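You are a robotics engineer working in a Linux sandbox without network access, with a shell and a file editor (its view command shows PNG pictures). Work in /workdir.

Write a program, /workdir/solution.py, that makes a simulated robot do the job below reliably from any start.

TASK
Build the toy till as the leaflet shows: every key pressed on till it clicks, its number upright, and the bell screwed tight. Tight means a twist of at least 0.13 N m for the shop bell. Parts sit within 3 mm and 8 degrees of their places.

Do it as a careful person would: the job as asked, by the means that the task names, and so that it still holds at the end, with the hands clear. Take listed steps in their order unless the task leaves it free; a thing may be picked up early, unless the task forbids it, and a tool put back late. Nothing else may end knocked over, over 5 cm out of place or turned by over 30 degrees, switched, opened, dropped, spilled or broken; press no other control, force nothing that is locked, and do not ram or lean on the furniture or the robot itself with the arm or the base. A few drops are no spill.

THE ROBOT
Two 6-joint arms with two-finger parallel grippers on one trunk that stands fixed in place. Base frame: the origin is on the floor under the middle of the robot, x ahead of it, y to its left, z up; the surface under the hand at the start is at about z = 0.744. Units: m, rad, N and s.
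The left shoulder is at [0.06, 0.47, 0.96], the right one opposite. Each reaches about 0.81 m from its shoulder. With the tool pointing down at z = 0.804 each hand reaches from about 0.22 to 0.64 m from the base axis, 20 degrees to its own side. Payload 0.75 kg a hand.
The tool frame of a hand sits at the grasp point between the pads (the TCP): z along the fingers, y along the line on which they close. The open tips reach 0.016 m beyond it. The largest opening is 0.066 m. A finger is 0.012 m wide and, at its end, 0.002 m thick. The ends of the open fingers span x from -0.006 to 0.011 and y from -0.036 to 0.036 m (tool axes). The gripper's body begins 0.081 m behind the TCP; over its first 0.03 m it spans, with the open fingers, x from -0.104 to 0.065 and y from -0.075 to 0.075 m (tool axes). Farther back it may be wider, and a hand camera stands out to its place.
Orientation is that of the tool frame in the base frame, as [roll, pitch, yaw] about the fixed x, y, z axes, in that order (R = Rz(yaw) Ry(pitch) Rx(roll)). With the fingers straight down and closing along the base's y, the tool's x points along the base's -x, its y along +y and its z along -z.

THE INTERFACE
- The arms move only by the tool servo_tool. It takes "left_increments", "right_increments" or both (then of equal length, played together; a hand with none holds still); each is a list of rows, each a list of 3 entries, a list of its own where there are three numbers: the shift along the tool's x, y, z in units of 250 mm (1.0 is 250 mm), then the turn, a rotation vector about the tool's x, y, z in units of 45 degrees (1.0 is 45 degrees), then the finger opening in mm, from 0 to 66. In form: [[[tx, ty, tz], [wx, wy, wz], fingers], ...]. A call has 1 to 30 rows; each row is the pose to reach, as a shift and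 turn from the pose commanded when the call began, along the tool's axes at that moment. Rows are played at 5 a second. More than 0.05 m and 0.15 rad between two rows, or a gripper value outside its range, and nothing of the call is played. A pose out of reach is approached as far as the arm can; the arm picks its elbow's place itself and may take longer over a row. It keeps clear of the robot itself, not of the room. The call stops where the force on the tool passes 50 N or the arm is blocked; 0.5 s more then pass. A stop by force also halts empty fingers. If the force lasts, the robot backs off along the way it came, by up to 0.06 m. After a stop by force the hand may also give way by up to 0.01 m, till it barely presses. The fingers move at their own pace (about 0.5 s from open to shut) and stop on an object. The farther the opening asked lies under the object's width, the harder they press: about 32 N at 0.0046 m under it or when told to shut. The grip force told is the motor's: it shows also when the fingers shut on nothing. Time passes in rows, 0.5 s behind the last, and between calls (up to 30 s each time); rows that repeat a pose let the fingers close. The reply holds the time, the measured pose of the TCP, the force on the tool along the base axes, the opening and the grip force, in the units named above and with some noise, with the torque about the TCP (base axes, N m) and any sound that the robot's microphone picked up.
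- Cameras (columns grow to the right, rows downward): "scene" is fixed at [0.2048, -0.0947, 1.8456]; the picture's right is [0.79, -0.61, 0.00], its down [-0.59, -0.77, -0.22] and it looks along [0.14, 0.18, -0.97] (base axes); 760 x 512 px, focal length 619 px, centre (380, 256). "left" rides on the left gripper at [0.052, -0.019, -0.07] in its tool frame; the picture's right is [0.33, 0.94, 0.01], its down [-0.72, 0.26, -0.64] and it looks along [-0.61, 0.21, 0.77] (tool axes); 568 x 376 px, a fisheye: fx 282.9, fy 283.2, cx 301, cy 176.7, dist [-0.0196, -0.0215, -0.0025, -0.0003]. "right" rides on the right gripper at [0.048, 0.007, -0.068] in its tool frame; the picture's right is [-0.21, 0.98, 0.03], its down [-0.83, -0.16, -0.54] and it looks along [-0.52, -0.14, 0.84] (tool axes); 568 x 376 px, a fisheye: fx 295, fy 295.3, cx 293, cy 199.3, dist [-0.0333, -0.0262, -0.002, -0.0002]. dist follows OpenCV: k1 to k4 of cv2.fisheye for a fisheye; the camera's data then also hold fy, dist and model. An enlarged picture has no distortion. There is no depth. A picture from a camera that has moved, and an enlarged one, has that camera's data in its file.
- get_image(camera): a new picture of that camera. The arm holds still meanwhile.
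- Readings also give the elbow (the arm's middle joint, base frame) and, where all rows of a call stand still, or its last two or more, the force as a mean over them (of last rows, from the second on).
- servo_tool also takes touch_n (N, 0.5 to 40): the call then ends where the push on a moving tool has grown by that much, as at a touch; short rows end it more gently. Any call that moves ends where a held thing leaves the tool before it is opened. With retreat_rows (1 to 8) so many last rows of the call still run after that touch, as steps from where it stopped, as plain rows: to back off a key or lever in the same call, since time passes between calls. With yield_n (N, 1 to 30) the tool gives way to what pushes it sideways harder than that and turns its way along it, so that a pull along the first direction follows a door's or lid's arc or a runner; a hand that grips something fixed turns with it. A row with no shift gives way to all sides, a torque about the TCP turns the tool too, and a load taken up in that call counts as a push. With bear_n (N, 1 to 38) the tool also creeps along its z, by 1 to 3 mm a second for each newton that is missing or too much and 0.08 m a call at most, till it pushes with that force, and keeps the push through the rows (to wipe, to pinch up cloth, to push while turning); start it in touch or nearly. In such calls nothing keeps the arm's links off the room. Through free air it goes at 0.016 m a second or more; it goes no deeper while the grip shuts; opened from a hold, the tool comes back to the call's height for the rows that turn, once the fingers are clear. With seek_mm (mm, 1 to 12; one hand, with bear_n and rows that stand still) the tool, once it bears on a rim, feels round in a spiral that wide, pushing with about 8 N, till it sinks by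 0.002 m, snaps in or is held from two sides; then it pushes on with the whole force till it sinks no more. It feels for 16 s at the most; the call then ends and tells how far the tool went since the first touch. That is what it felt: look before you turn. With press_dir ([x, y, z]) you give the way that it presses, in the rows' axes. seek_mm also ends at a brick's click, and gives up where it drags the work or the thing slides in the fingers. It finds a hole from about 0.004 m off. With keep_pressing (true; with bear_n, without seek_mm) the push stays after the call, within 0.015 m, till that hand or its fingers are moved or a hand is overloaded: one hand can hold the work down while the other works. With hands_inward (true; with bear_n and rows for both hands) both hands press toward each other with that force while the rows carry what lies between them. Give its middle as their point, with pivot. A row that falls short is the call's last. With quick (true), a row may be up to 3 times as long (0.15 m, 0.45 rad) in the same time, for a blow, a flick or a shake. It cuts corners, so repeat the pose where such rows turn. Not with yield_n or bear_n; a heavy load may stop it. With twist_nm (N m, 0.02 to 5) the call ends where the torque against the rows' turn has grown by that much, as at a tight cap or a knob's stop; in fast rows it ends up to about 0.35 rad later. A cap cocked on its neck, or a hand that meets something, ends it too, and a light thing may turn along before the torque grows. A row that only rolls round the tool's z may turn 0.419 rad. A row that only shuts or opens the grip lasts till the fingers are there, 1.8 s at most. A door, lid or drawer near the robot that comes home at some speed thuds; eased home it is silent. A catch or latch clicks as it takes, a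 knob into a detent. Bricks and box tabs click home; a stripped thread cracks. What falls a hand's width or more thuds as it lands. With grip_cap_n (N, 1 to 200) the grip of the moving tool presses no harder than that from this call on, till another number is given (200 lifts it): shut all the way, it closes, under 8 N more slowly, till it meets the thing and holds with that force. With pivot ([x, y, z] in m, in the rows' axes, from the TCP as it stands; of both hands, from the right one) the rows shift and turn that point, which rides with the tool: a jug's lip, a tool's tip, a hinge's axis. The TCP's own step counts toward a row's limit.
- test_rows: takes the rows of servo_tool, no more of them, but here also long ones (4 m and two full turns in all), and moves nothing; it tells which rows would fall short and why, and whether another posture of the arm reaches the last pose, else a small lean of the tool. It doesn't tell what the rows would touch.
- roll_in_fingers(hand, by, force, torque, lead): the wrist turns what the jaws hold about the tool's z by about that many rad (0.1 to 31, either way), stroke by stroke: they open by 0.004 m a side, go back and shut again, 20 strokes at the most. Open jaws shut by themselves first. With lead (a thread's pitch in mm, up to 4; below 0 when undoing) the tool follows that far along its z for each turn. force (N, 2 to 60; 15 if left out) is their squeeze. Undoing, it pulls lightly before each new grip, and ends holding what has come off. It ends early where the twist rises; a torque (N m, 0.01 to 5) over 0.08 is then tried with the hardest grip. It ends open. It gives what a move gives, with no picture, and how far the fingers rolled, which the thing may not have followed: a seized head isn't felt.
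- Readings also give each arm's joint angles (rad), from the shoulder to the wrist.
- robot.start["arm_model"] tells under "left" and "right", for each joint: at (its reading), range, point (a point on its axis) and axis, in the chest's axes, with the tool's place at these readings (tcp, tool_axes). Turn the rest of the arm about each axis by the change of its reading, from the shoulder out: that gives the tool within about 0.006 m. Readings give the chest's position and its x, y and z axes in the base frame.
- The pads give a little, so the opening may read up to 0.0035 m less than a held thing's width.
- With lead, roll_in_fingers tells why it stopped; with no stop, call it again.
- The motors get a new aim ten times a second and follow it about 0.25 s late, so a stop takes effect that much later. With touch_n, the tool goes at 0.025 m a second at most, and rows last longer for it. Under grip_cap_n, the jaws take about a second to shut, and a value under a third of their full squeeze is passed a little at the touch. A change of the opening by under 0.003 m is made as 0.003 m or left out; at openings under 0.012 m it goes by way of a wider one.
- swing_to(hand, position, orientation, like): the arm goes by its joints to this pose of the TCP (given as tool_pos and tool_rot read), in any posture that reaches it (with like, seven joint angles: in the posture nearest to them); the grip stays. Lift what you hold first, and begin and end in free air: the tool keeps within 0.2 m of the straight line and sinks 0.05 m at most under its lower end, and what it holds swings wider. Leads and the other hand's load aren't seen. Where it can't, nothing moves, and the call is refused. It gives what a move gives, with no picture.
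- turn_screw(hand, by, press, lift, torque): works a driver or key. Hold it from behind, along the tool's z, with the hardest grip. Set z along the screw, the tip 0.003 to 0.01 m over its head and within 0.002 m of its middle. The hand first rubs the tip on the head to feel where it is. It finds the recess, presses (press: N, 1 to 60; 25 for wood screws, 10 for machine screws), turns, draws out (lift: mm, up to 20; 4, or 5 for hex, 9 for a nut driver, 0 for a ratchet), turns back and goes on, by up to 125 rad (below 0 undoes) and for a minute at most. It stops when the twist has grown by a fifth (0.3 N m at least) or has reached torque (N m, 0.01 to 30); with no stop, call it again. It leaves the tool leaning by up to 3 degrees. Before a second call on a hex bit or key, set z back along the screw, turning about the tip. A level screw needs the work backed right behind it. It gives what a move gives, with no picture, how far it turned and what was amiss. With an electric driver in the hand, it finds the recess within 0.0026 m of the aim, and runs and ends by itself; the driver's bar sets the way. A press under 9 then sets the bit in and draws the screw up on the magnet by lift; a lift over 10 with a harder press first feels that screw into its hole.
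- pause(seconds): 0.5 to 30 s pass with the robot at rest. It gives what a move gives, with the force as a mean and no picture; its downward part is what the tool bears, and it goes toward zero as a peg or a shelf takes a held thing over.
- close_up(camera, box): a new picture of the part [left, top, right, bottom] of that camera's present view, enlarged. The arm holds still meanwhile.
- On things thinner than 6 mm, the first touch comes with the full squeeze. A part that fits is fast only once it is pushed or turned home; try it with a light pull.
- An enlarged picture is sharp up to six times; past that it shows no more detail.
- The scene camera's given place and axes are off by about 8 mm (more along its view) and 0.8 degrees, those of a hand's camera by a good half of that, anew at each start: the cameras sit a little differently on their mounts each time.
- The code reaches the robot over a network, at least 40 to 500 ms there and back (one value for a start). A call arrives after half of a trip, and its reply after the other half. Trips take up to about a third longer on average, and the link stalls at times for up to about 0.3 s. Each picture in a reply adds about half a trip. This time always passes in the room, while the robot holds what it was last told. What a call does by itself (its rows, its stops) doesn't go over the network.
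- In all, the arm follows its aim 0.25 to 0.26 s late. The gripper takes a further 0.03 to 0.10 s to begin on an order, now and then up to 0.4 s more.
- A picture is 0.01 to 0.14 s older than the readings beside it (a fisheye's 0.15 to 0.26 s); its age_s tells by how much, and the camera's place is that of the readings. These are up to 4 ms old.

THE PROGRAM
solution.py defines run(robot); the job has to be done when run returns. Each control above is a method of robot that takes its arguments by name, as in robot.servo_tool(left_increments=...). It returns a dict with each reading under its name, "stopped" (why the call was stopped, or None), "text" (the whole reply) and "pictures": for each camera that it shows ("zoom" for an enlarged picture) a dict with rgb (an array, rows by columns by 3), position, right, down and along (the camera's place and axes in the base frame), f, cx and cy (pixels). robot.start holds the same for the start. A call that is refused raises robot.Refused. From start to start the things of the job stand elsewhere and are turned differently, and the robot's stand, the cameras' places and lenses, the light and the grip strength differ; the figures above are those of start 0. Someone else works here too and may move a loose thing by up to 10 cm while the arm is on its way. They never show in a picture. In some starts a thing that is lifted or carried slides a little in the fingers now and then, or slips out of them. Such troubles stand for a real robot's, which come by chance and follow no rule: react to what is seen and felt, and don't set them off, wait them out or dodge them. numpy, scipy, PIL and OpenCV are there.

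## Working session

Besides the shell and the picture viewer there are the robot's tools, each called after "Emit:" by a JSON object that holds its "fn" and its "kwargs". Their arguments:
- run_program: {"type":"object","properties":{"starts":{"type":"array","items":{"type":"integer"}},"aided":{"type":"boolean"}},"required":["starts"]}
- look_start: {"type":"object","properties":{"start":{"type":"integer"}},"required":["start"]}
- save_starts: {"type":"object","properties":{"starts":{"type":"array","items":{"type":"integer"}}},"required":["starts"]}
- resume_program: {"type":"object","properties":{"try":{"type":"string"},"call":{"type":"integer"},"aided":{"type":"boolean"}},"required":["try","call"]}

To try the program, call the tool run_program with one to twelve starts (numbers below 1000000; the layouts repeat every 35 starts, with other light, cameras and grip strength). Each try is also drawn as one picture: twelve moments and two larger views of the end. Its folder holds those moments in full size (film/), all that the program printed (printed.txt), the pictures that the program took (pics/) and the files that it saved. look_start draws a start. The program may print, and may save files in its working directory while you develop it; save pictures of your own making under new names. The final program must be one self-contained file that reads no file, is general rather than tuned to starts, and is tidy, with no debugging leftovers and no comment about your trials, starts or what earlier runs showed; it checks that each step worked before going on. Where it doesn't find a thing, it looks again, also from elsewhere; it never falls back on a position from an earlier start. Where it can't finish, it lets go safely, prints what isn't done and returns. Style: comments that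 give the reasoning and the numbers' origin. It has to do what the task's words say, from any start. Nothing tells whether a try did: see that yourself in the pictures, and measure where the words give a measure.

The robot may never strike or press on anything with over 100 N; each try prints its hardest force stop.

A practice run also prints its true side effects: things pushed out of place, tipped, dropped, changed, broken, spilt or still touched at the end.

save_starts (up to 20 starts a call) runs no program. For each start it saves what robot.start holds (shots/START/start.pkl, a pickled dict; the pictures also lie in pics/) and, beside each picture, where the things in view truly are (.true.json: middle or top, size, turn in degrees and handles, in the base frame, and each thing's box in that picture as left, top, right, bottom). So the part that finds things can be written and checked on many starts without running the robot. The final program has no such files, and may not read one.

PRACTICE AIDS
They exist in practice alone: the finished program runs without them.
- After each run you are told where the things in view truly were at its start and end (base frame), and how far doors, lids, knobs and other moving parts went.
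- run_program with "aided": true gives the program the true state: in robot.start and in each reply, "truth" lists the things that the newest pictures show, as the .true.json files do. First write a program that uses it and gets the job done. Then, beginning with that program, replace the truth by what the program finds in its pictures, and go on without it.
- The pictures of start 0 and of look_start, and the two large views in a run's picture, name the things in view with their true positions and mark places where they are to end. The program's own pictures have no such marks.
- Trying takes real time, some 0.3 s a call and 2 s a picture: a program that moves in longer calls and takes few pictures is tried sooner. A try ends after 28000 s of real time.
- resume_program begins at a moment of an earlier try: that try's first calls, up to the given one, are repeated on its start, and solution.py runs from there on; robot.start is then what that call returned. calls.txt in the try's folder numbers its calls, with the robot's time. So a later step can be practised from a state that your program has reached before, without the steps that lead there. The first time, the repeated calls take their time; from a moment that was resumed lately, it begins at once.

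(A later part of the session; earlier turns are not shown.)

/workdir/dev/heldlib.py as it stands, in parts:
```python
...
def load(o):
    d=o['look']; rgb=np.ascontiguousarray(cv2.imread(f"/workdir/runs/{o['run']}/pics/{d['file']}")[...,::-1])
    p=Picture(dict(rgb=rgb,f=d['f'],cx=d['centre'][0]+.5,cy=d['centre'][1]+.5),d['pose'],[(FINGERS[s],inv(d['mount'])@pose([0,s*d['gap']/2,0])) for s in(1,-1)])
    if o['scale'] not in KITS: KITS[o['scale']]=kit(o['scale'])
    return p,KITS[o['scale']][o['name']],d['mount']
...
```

View /workdir/runs/051_start223/film.png

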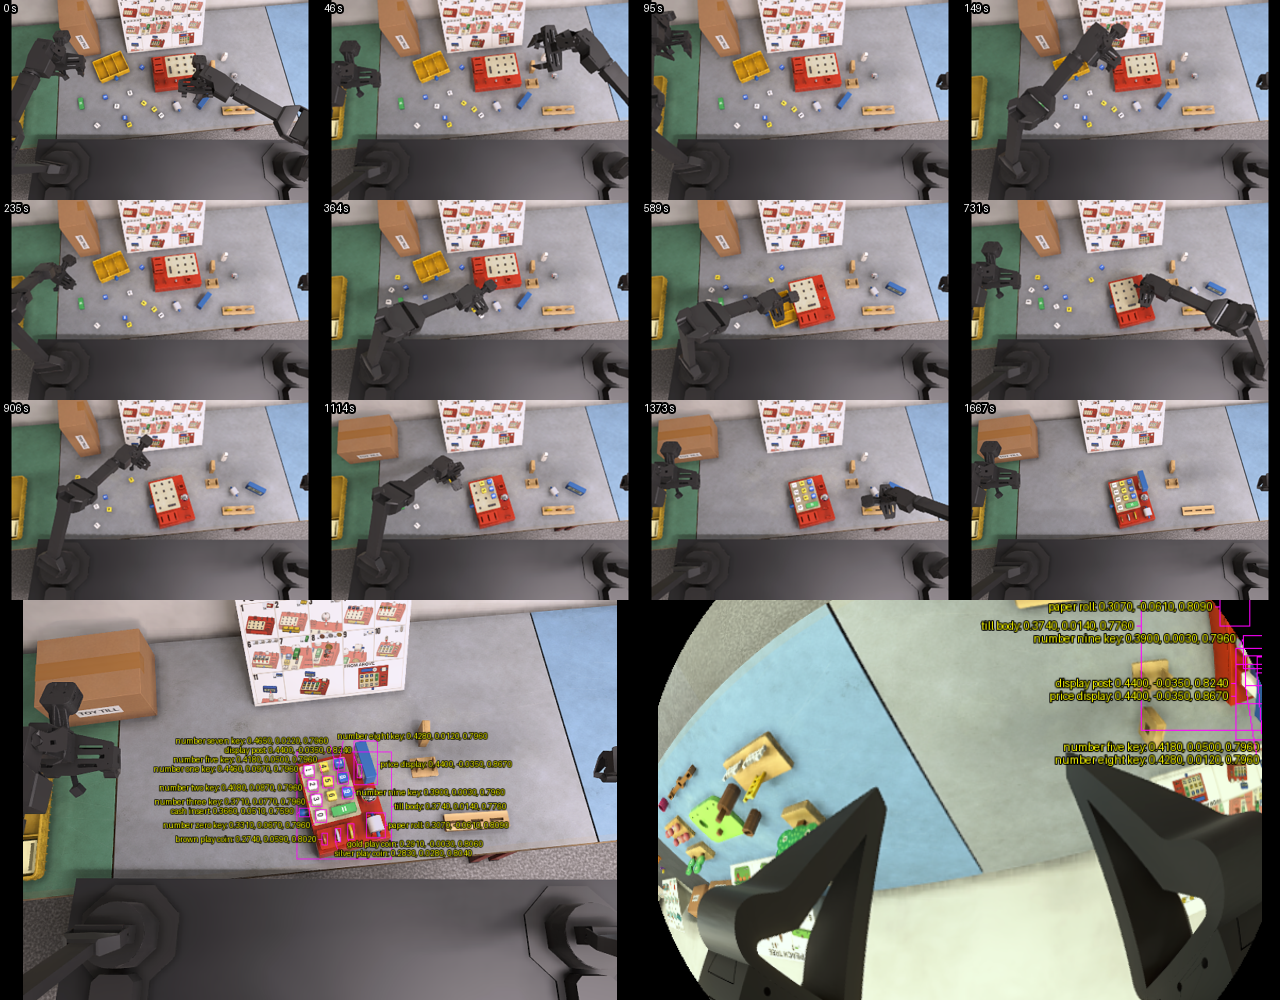

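View /workdir/runs/051_start220/film.png

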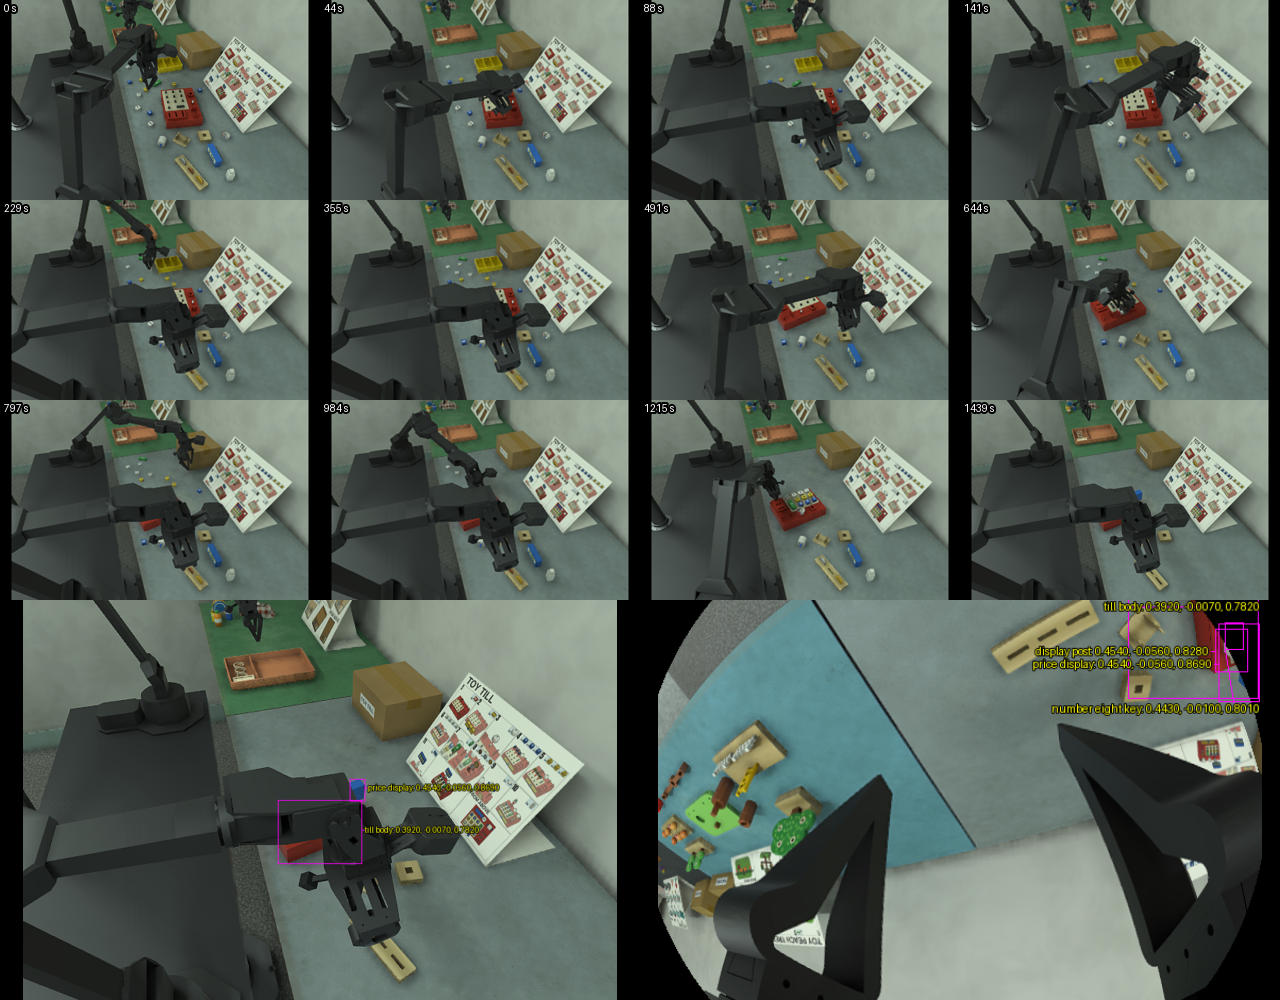

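```bash
cd /workdir && cat dev/show.py; awk '$2>820 && $2<1060 && /close_up|get_image/{printf "%s:%s ", $1,$2}' runs/051_start223/calls.txt; echo; ls runs/051_start223/pics | wc -l; ls runs/051_start223/pics | sed -n '1,6p;$p'; ls runs/051_start220/pics | tail -22 | tr '\n' ' '; cat src/e_arm.py
```

```text
# usage: show.py RUN cols scale n1 n2 a-b ... : looks with their last fits per shape -> /tmp/a.png
exec(open('/workdir/dev/common.py').read())
run,cols,sc=sys.argv[1],int(sys.argv[2]),float(sys.argv[3]); want=[]
run=[r.split('/')[-1] for r in sorted(glob.glob('/workdir/runs/'+run.replace('_','_start')))][0]
for a in sys.argv[4:]: want+=list(range(int(a.split('-')[0]),int(a.split('-')[-1])+1))
try: F=stream(f'/workdir/runs/{run}/fits.pkl')
except FileNotFoundError: F=[]
out=[]
for p in looks(run,min(want),max(want)):
    if p.n not in want: continue
    im=p.rgb.copy(); G={}
    for f in F:
        if f[0]==p.n and (f[1] not in G or f[2]>=G[f[1]][2]-0.1): G[f[1]]=f
    for f in G.values():
        for u,k in zip(f[4].astype(float),f[5]): cv2.circle(im,(int(round(u[0]*8)),int(round(u[1]*8))),8,(0,255,0) if k else (255,0,255),-1,cv2.LINE_AA,3)
    im=np.ascontiguousarray(im[::-1,::-1]); cv2.putText(im,'#%d '%p.n+' '.join('%.2f'%f[2] for f in G.values()),(5,25),0,0.8,(255,255,0),2); out.append(im)
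mont(out,cols,scale=sc)
477:844.6 478:845.5 499:879.9 500:880.8 501:881.5 502:882.4 509:895.8 515:906.6 517:910.5 518:911.3 520:914.0 527:927.0 528:927.8 531:933.5 536:941.8 539:948.4 540:949.2 542:952.1 552:973.1 553:974.0 557:981.1 564:992.5 567:999.5 568:1000.4 570:1003.1 580:1020.6 581:1021.4 584:1026.8 589:1035.0 593:1041.8 594:1042.7 596:1045.4 602:1057.4 603:1058.2 
656
000_left.json
000_left.png
000_right.json
000_right.png
000_scene.json
000_scene.png
999_zoom.png
966_zoom.json 966_zoom.png 970_zoom.json 970_zoom.png 971_zoom.json 971_zoom.png 974_zoom.json 974_zoom.png 980_zoom.json 980_zoom.png 981_zoom.json 981_zoom.png 985_zoom.json 985_zoom.png 990_zoom.json 990_zoom.png 994_zoom.json 994_zoom.png 995_zoom.json 995_zoom.png 997_zoom.json 997_zoom.png 

# ---------------------------------------------------------------- moving an arm

OPEN = 66 * MM
REST = np.array([0, -0.35, 1.95, 0, 1.35, 0])        # folded up over its own side, clear of the other arm
STIFFNESS = np.array([43, 265, 227, 78, 37, 20])     # of the joints, in N m per rad
DOWN = np.diag([-1.0, 1, -1])        # fingers down, camera on the robot's side


class Arm:
    """Drives one arm in joint space. q is where the motors are; adding the offsets gives the true angles."""

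    def __init__(self, robot, hand):
        self.robot, self.hand, self.chain = robot, hand, Chain(robot.start, hand)
        self.heard, self.other = "", None            # the sounds of its calls; the other arm
        self.read(robot.start)
        self.aim, self.aim_known, self.opening = self.q.copy(), False, OPEN
        self.part = self.held = None                 # what it holds, and that part's pose in the tool's frame
        self.span, self.origin = 0.0, None           # the fingers' gap when they took it, and where it lay
        self.load = 0.0                              # the weight borne, in N
        # A joint rests short of its aim by sag * lever + friction * direction + drift (rad); all are learnt on the way.
        self.habit = np.array([[0, 5, 0], [42, 12, 0], [38, 6.5, 0], [0, 2.7, 0], [0, 2.2, 0], [0, 3.5, 0]]) * 1e-3
        self.doubt = np.array([np.diag([s, f, 0]) for s, f in zip([0, 12, 12, 10, 10, 0], [2, 4, 3, 1.5, 1.5, 2])]) ** 2 * 1e-6

    def read(self, reply):
        self.reply = reply
        self.q = self.chain.ik_many(told_pose(reply, self.hand)[None])[0][0]
        self.gap = reply[self.hand + "_finger_gap"]
        self.heard += "".join(line for line in reply["text"].splitlines() if line.startswith("heard"))
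        return reply

    @property
    def angles(self):
        return self.q + self.chain.offsets

    @property
    def tool(self):
        return self.chain.fk(self.angles)

    @property
    def holding(self):
        return self.part is not None and self.gap > self.span / 2

    def hull(self, opening):
        """Points on the fingers, the gripper and its camera, in the tool's frame."""
        finger = FINGER_POINTS + [0, opening / 2, 0]
        return np.vstack([finger, finger * [1, -1, 1], GRIPPER_POINTS, CAMERA_POINTS + self.chain.mount[:3, 3]])

    def near(self, T):
        """Joint angles for the pose; where it is out of reach, for one drawn back toward the rest pose."""
        step = step_to(T, self.chain.fk(np.r_[self.chain.ik_many(T[None])[0][0, 0], REST[1:]])) * [1, 1, 1, 0, 0, 0]
        angles, ok = self.chain.ik_many(np.array([nudge(T, step * s) for s in np.linspace(0, 0.5, 26)]), -4 * MM)
        return angles[ok.argmax()].clip(LOW - 0.02, HIGH + 0.02)

    def strain(self, poses, spare):
        """How ill each tool pose suits the arm: 0 is easy; infinite where it, or 4 cm over it, is out of reach."""
        q, ok = self.chain.ik_many(poses, spare)
        above = poses.copy()
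        above[:, 2, 3] += 0.04
        ok &= self.chain.ik_many(above, spare - 2 * MM)[1]
        straightness = (0.48 / np.maximum(q[:, 2] - self.chain.crank, 0.1)) ** 4          # a stretched arm aims badly
        return np.where(ok, np.sum(((2 * q - LOW - HIGH) / (HIGH - LOW)) ** 6, 1) * 0.5 + 0.02 * q[:, 5] ** 2 + straightness, np.inf)

    def levers(self, q):
        """How fast the arm's weight, taken to sit in the wrist, rises with each joint (m per rad)."""
        return self.chain.jacobian(q, apply(self.chain.fk(q), [0, 0, -0.13]))[2]

    def lead(self, q, direction):
        lead = self.habit[:, 0] * self.levers(q) + self.habit[:, 1] * direction + self.habit[:, 2]
        return lead + self.load * self.chain.jacobian(q)[2] / STIFFNESS if self.load else lead

    def beyond(self, force):
        """How far past their angles the soft joints must be aimed for the fingertips to press with this force."""
        return self.chain.jacobian(self.angles, apply(self.tool, FINGERTIP))[:3].T @ force / STIFFNESS

    def learn(self, direction):
        """One step of a Kalman filter for each joint that has moved freely in a known direction."""
        features = np.c_[self.levers(self.q), direction, np.ones(6)]
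        fading = np.array([1, 1, 0.85])
        for j in np.flatnonzero(np.abs(direction) > 0.99):
            self.habit[j] *= fading
            self.doubt[j] = self.doubt[j] * np.outer(fading, fading) + np.diag([0.0003, 0.0002, 0.0016]) ** 2
            gain = self.doubt[j] @ features[j]
            gain /= features[j] @ gain + 0.003 ** 2
            self.habit[j] += gain * np.clip(self.aim[j] - self.q[j] - self.habit[j] @ features[j], -0.012, 0.012)
            self.doubt[j] -= np.outer(gain, features[j] @ self.doubt[j])

    def rows(self, aims):
        back = inv(self.chain.fk(self.aim))
        steps = [back @ self.chain.fk(aim) for aim in aims]
        return [[list(D[:3, 3] / 0.25), list(turn_of(D) / (45 * DEG)), float(self.opening / MM)] for D in steps]

    def play(self, aims, **options):
        """Sends joint aims as rows, in calls that turn less than half a turn. Tells why it stopped, if it did."""
        pairs, aims = zip([self.aim, *aims], aims), []
        for a, b in pairs:                           # a row may go 0.05 m and 0.15 rad, a quick one three times as far
            step = step_to(self.chain.fk(a), self.chain.fk(b)) / (3 if options.get("quick") else 1)
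            aims += list(np.linspace(a, b, 2 + int(max(norm(step[:3]) / 0.045, norm(step[3:]) / 0.14)))[1:])
        while aims:
            turned = np.cumsum(np.abs(np.diff([self.aim] + aims[:30], axis=0)).sum(1))
            count = max(1, np.searchsorted(turned, 3.0))
            part, aims = aims[:count], aims[count:]
            reply = self.read(self.robot.servo_tool(**{self.hand + "_increments": self.rows(part)}, **options))
            self.aim = np.array(part[-1])
            self.aim_known &= "out of reach" not in reply["text"]
            if reply["stopped"]:
                self.lose_aim()
                return reply["stopped"]
        return None

    def lose_aim(self):
        """After a stop the robot has changed both arms' aims by itself; the next swing sets one anew."""
        for arm in (self, self.other):
            arm.aim, arm.aim_known = arm.q + arm.lead(arm.q, 0), False

    def check(self, stopped):
        if stopped:
            raise Trouble(f"the {self.hand} arm was stopped: {stopped}")

    def swing(self, angles):
        q = angles - self.chain.offsets
        aim = q + self.lead(q, np.clip((q - self.q) / 0.005, -1, 1))
        T = self.chain.fk(aim)
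        try:
            reply = self.read(self.robot.swing_to(
                hand=self.hand, position=list(T[:3, 3]), like=list(np.insert(aim * self.chain.sign, 2, 0)),
                orientation=list(Rotation.from_matrix(T[:3, :3]).as_euler("xyz"))))
        except self.robot.Refused:
            self.check(self.follow([[angles]], 0.1))
            return
        self.aim, self.aim_known = aim, True
        if reply["stopped"]:
            self.lose_aim()

    def paced(self, qs, speed):
        """Motor angles, row by row, along a path: at up to speed m/s, easing in and out, and resting at its end."""
        tools = [self.chain.fk(q) for q in qs]
        steps = np.array([step_to(A, B) for A, B in zip(tools, tools[1:])])
        turned = np.maximum(norm(steps[:, 3:]), np.abs(np.diff(qs, axis=0)).max(1))
        way = np.r_[0, np.cumsum(np.maximum(norm(steps[:, :3]), 0.18 * turned) + 1e-9)]
        count = int(np.ceil(way[-1] / (0.2 * speed))) + 2
        pace = np.minimum(1, np.minimum(np.arange(1, count + 1) / 2, (np.arange(count, 0, -1) - 0.5) / 3))
        marks = way[-1] * np.r_[np.cumsum(pace) / pace.sum(), 1]
        return np.array([np.interp(marks, way, column) for column in qs.T]).T

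    def follow(self, legs, speed=0.3, learn=True, push=None, **options):
        """Goes along legs, each a list of true joint angles, leading sag and friction.

        With push, a force in N, the fingertips then press with that force for a moment and ease off again.
        """
        aims, first, last, direction = [], self.q, self.q, np.zeros(6)
        for leg in legs:
            first, qs = last, np.vstack([last, leg - self.chain.offsets])
            if leg is legs[-1] or np.ptp(qs, axis=0).max() > 0.005:
                for q in self.paced(qs, speed):
                    direction, last = np.clip(direction + (q - last) / 0.002, -1, 1), q
                    aims.append(q + self.lead(q, direction))
        if push is not None:
            aims += [aims[-1] + self.beyond(push) * share for share in (0.35, 0.7, 1, 1, 0.4, 0, 0)]
        stopped = self.play(aims, quick=speed > 0.1, **options)
        if learn and push is None and not stopped and self.aim_known and not self.load:
            self.learn(direction * (np.abs(last - first) > 0.015))
        return stopped

    def line(self, T, speed=0.1, **options):
        """Takes the tool straight to the true pose T."""
        step = step_to(self.tool, T)
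        shares = np.linspace(0, 1, 2 + int(norm(step[:3]) / 0.01))[1:]
        angles, ok = self.chain.ik_many(np.array([nudge(self.tool, step * s) for s in shares]), -4 * MM)
        if not ok.all():
            raise Trouble(f"the {self.hand} hand can't reach that far")
        return self.follow([angles], speed, **options)

    def rise(self, by, speed=0.08):
        """Draws the tool straight up, as far as the arm's reach allows."""
        self.check(self.follow([[self.near(raised(self.tool, dz)) for dz in np.linspace(0, by, 6)[1:]]], speed))

    def trim(self, T):
        """One small move of those joints that are off the true pose T; the others rest in the middle of their friction."""
        miss = self.chain.ik_many(T[None])[0][0] - self.angles
        if np.abs(miss).max() > 0.5:
            raise Trouble(f"the {self.hand} hand is far from where it should be")
        effect = np.abs(miss) * np.maximum(norm(self.chain.jacobian(self.q)[:3].T), 0.05)
        direction = np.sign(miss) * (effect > 0.4 * MM)
        aim = self.q + miss * np.abs(direction) + self.lead(self.q, direction)
        self.check(self.play([self.aim + (aim - self.aim) * s for s in (0.65, 1, 1)]))
        self.learn(direction)

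    def grip(self, opening, rows=1, **options):
        self.opening = float(np.clip(opening, 0, OPEN))
        return self.play([self.aim] * rows, **options)

    def fingers(self):
        """The fingers as bodies in the camera's frame."""
        return [(FINGERS[side], inv(self.chain.mount) @ pose([0, side * self.gap / 2, 0])) for side in (1, -1)]

    def look(self, points):
        """An enlarged picture that holds these points of the room, as far as the camera sees them."""
        lens, size = self.chain.lens, np.array(self.chain.frame_size)
        seen = apply(inv(self.tool @ self.chain.mount), points)
        angle = np.minimum(np.arctan2(norm(seen[:, :2]), seen[:, 2]), 52 * DEG)
        bent = angle * (1 + angle[:, None] ** [2, 4, 6, 8] @ lens["dist"])
        px = unit(seen[:, :2] + 1e-9) * bent[:, None] * lens["f"] + [lens["cx"], lens["cy"]]
        low, high = np.clip(px.min(0), 0, size - 60), np.clip(px.max(0), 60, size)
        box = [int(v) for v in (*low, *np.maximum(high, low + 60))]
        data = self.robot.close_up(camera=self.hand, box=box)["pictures"]["zoom"]
        self.q = self.chain.ik_many((told_camera(data) @ inv(self.chain.told_mount))[None])[0][0]
        return Picture(data, self.tool @ self.chain.mount, self.fingers())

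    def look_at(self, point, radius):
        camera = self.tool @ self.chain.mount
        across = np.linalg.svd([point - camera[:3, 3]])[2][1:]
        return self.look(point + circle(radius, 0, count=12)[:, :2] @ across)
```

```bash
cd /workdir && cat > dev/raw.py <<'EOF'
# usage: raw.py 051_223 cols size n... -> /tmp/a.png
import sys,glob,cv2,numpy as np,json,os
d='/workdir/runs/'+sys.argv[1].replace('_','_start'); cols,S=int(sys.argv[2]),int(sys.argv[3]); ims=[]
for a in sys.argv[4:]:
    for n in range(int(a.split('-')[0]),int(a.split('-')[-1])+1):
        f=f'{d}/pics/{n:03d}_zoom.png'
        if not os.path.exists(f): continue
        im=cv2.imread(f)[::-1,::-1]; j=json.load(open(f[:-3]+'json')); s=S/max(im.shape[:2]); im=cv2.resize(im,None,fx=s,fy=s,interpolation=cv2.INTER_AREA)
        c=np.zeros((S,S,3),np.uint8); c[:im.shape[0],:im.shape[1]]=im
        cv2.putText(c,f"{n} "+' '.join('%.2f'%v for v in j['position']),(3,14),0,0.45,(0,255,255),1); ims.append(c)
while len(ims)%cols: ims.append(ims[0]*0)
cv2.imwrite('/tmp/a.png',np.vstack([np.hstack(ims[i:i+cols]) for i in range(0,len(ims),cols)]))
EOF
python3 dev/raw.py 051_220 5 260 970-1015; cp /tmp/a.png /tmp/b.png; sed -n '470,520p' runs/051_start223/calls.txt | tr '\n' ';'; python3 dev/raw.py 051_223 7 220 499-625
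```

```text
470 829.3 s servo_tool;471 832.3 s servo_tool;472 835.3 s servo_tool;473 836.6 s servo_tool;474 838.2 s servo_tool;475 841.0 s servo_tool;476 844.1 s servo_tool;477 844.6 s close_up;478 845.5 s close_up;479 847.5 s servo_tool;480 849.1 s servo_tool;481 850.7 s servo_tool;482 852.3 s servo_tool;483 854.4 s servo_tool;484 855.7 s servo_tool;485 860.5 s servo_tool;486 861.9 s servo_tool;487 863.3 s servo_tool;488 864.6 s servo_tool;489 866.0 s servo_tool;490 867.4 s servo_tool;491 868.7 s servo_tool;492 870.1 s servo_tool;493 871.4 s servo_tool;494 872.8 s servo_tool;495 874.1 s servo_tool;496 875.5 s servo_tool;497 877.1 s servo_tool;498 879.5 s servo_tool;499 879.9 s close_up;500 880.8 s close_up;501 881.5 s close_up;502 882.4 s close_up;503 883.9 s swing_to;504 886.1 s servo_tool;505 889.1 s servo_tool;506 890.3 s swing_to;507 892.8 s servo_tool;508 895.3 s servo_tool;509 895.8 s close_up;510 897.5 s servo_tool;511 899.9 s servo_tool;512 901.5 s servo_tool;513 903.9 s servo_tool;514 906.1 s servo_tool;515 906.6 s close_up;516 910.0 s servo_tool;517 910.5 s close_up;518 911.3 s close_up;519 913.6 s servo_tool;520 914.0 s close_up;
```

View /tmp/a.png

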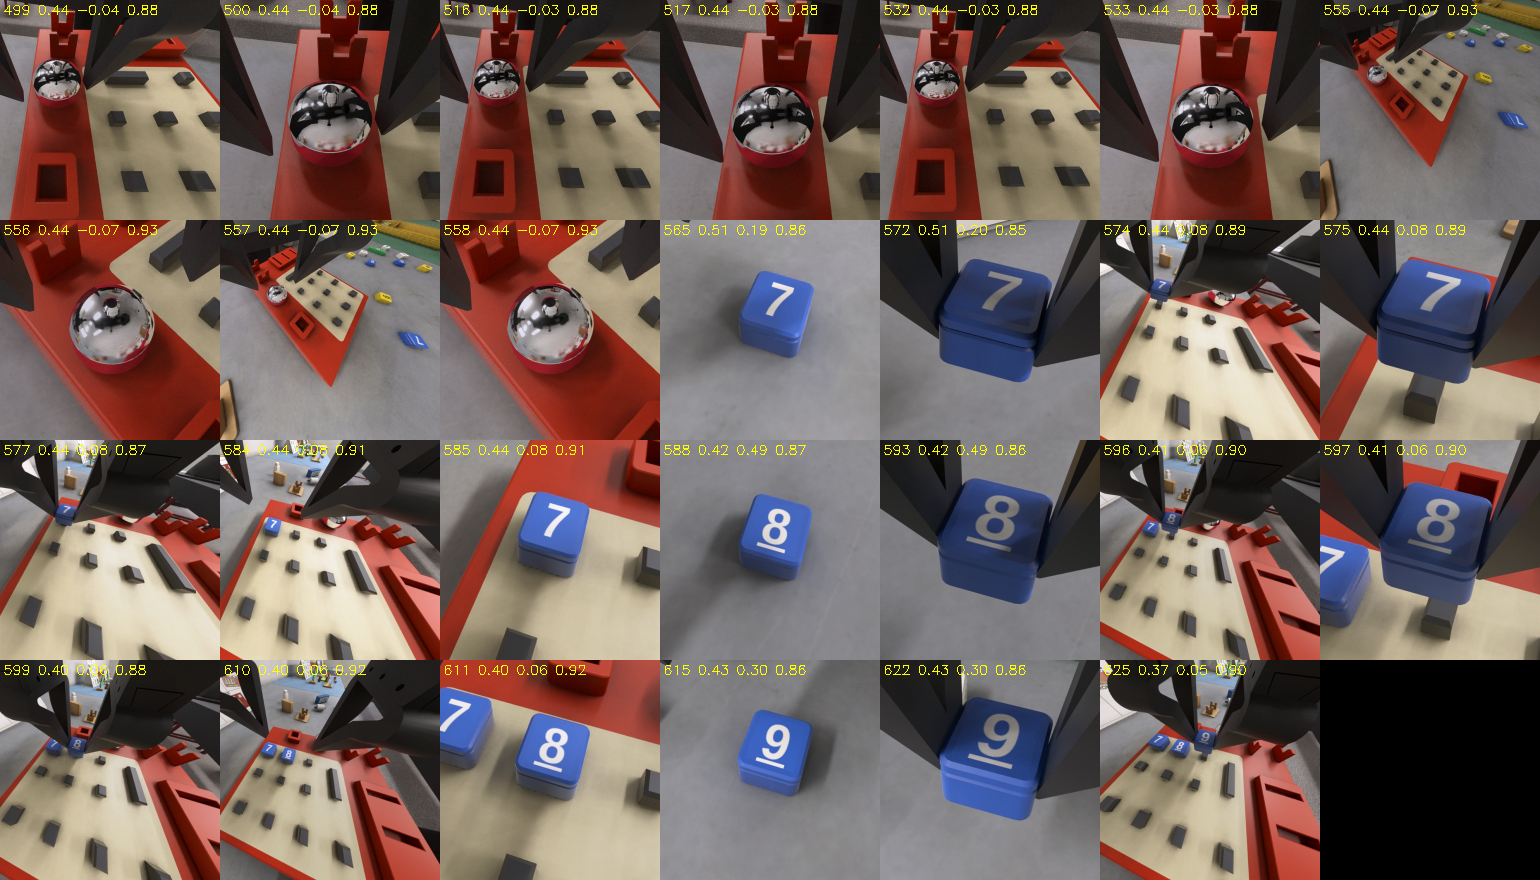

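View /tmp/b.png

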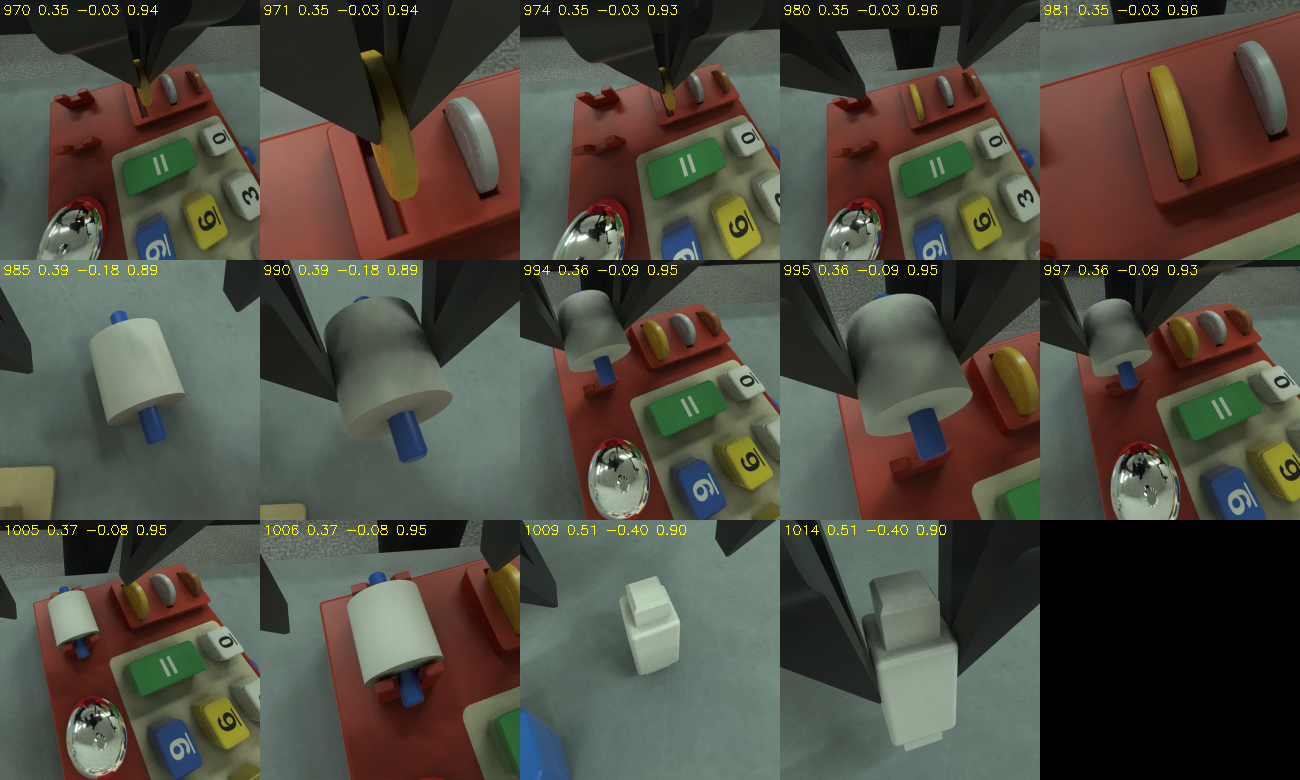

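```bash
cd /workdir && python3 - <<'EOF'
import json,glob,os,numpy as np,cv2
for n in range(560,740):
    f=f'runs/051_start223/pics/{n:03d}_zoom.json'
    if os.path.exists(f):
        j=json.load(open(f))
        if j['position'][1]>0.15: print(n,np.round(j['position'],3),np.round(j['along'],2))
print(os.listdir('shots')[:50])
f=glob.glob('shots/13/pics/*scene.true.json')+glob.glob('shots/13/*scene.true.json'); print(f)
j=json.load(open(f[0])); 
print([ (t.get('name')) for t in (j if isinstance(j,list) else j['things'])])
a=[cv2.imread(f) for f in sorted(glob.glob('runs/051_start223/film/*.png'))]
cv2.imwrite('/tmp/a.png',np.vstack([np.hstack([a[0],a[7]]),np.hstack([a[8],a[9]])]))
EOF
```

```text
565 [0.51  0.194 0.856] [ 0.65 -0.39 -0.65]
572 [0.512 0.199 0.848] [ 0.65 -0.39 -0.65]
588 [0.42  0.492 0.868] [ 0.41 -0.53 -0.74]
593 [0.419 0.49  0.86 ] [ 0.41 -0.53 -0.74]
615 [0.431 0.3   0.864] [-0.29  0.65 -0.71]
622 [0.432 0.299 0.86 ] [-0.29  0.64 -0.71]
643 [0.326 0.378 0.865] [ 0.1  -0.67 -0.74]
648 [0.325 0.377 0.861] [ 0.09 -0.67 -0.74]
666 [0.47  0.487 0.871] [ 0.56  0.11 -0.82]
671 [0.469 0.489 0.867] [ 0.56  0.1  -0.82]
689 [0.531 0.252 0.873] [-0.46 -0.36 -0.81]
697 [0.531 0.253 0.867] [-0.45 -0.36 -0.82]
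714 [0.217 0.395 0.875] [ 0.5  -0.3  -0.81]
721 [0.216 0.399 0.867] [ 0.49 -0.31 -0.82]
739 [0.32  0.422 0.872] [ 0.37 -0.44 -0.82]
['3', '23', '33', '8', '5', '17', '26', '27', '21', '9', '2', '11', '25', '13', '6', '14', '19', '29', '30', '24', '7', '0', '31', '22', '20', '10', '18', '15', '32', '12', '16', '4', '1', '28', '34']
['shots/13/pics/000_scene.true.json']
['till body', 'cash insert', 'display post', 'price display', 'paper roll', 'gold play coin', 'silver play coin', 'brown play coin', 'number five key', 'number seven key', 'number two key', 'number nine key', 'number one key', 'number zero key', 'number eight key', 'number three key']
```

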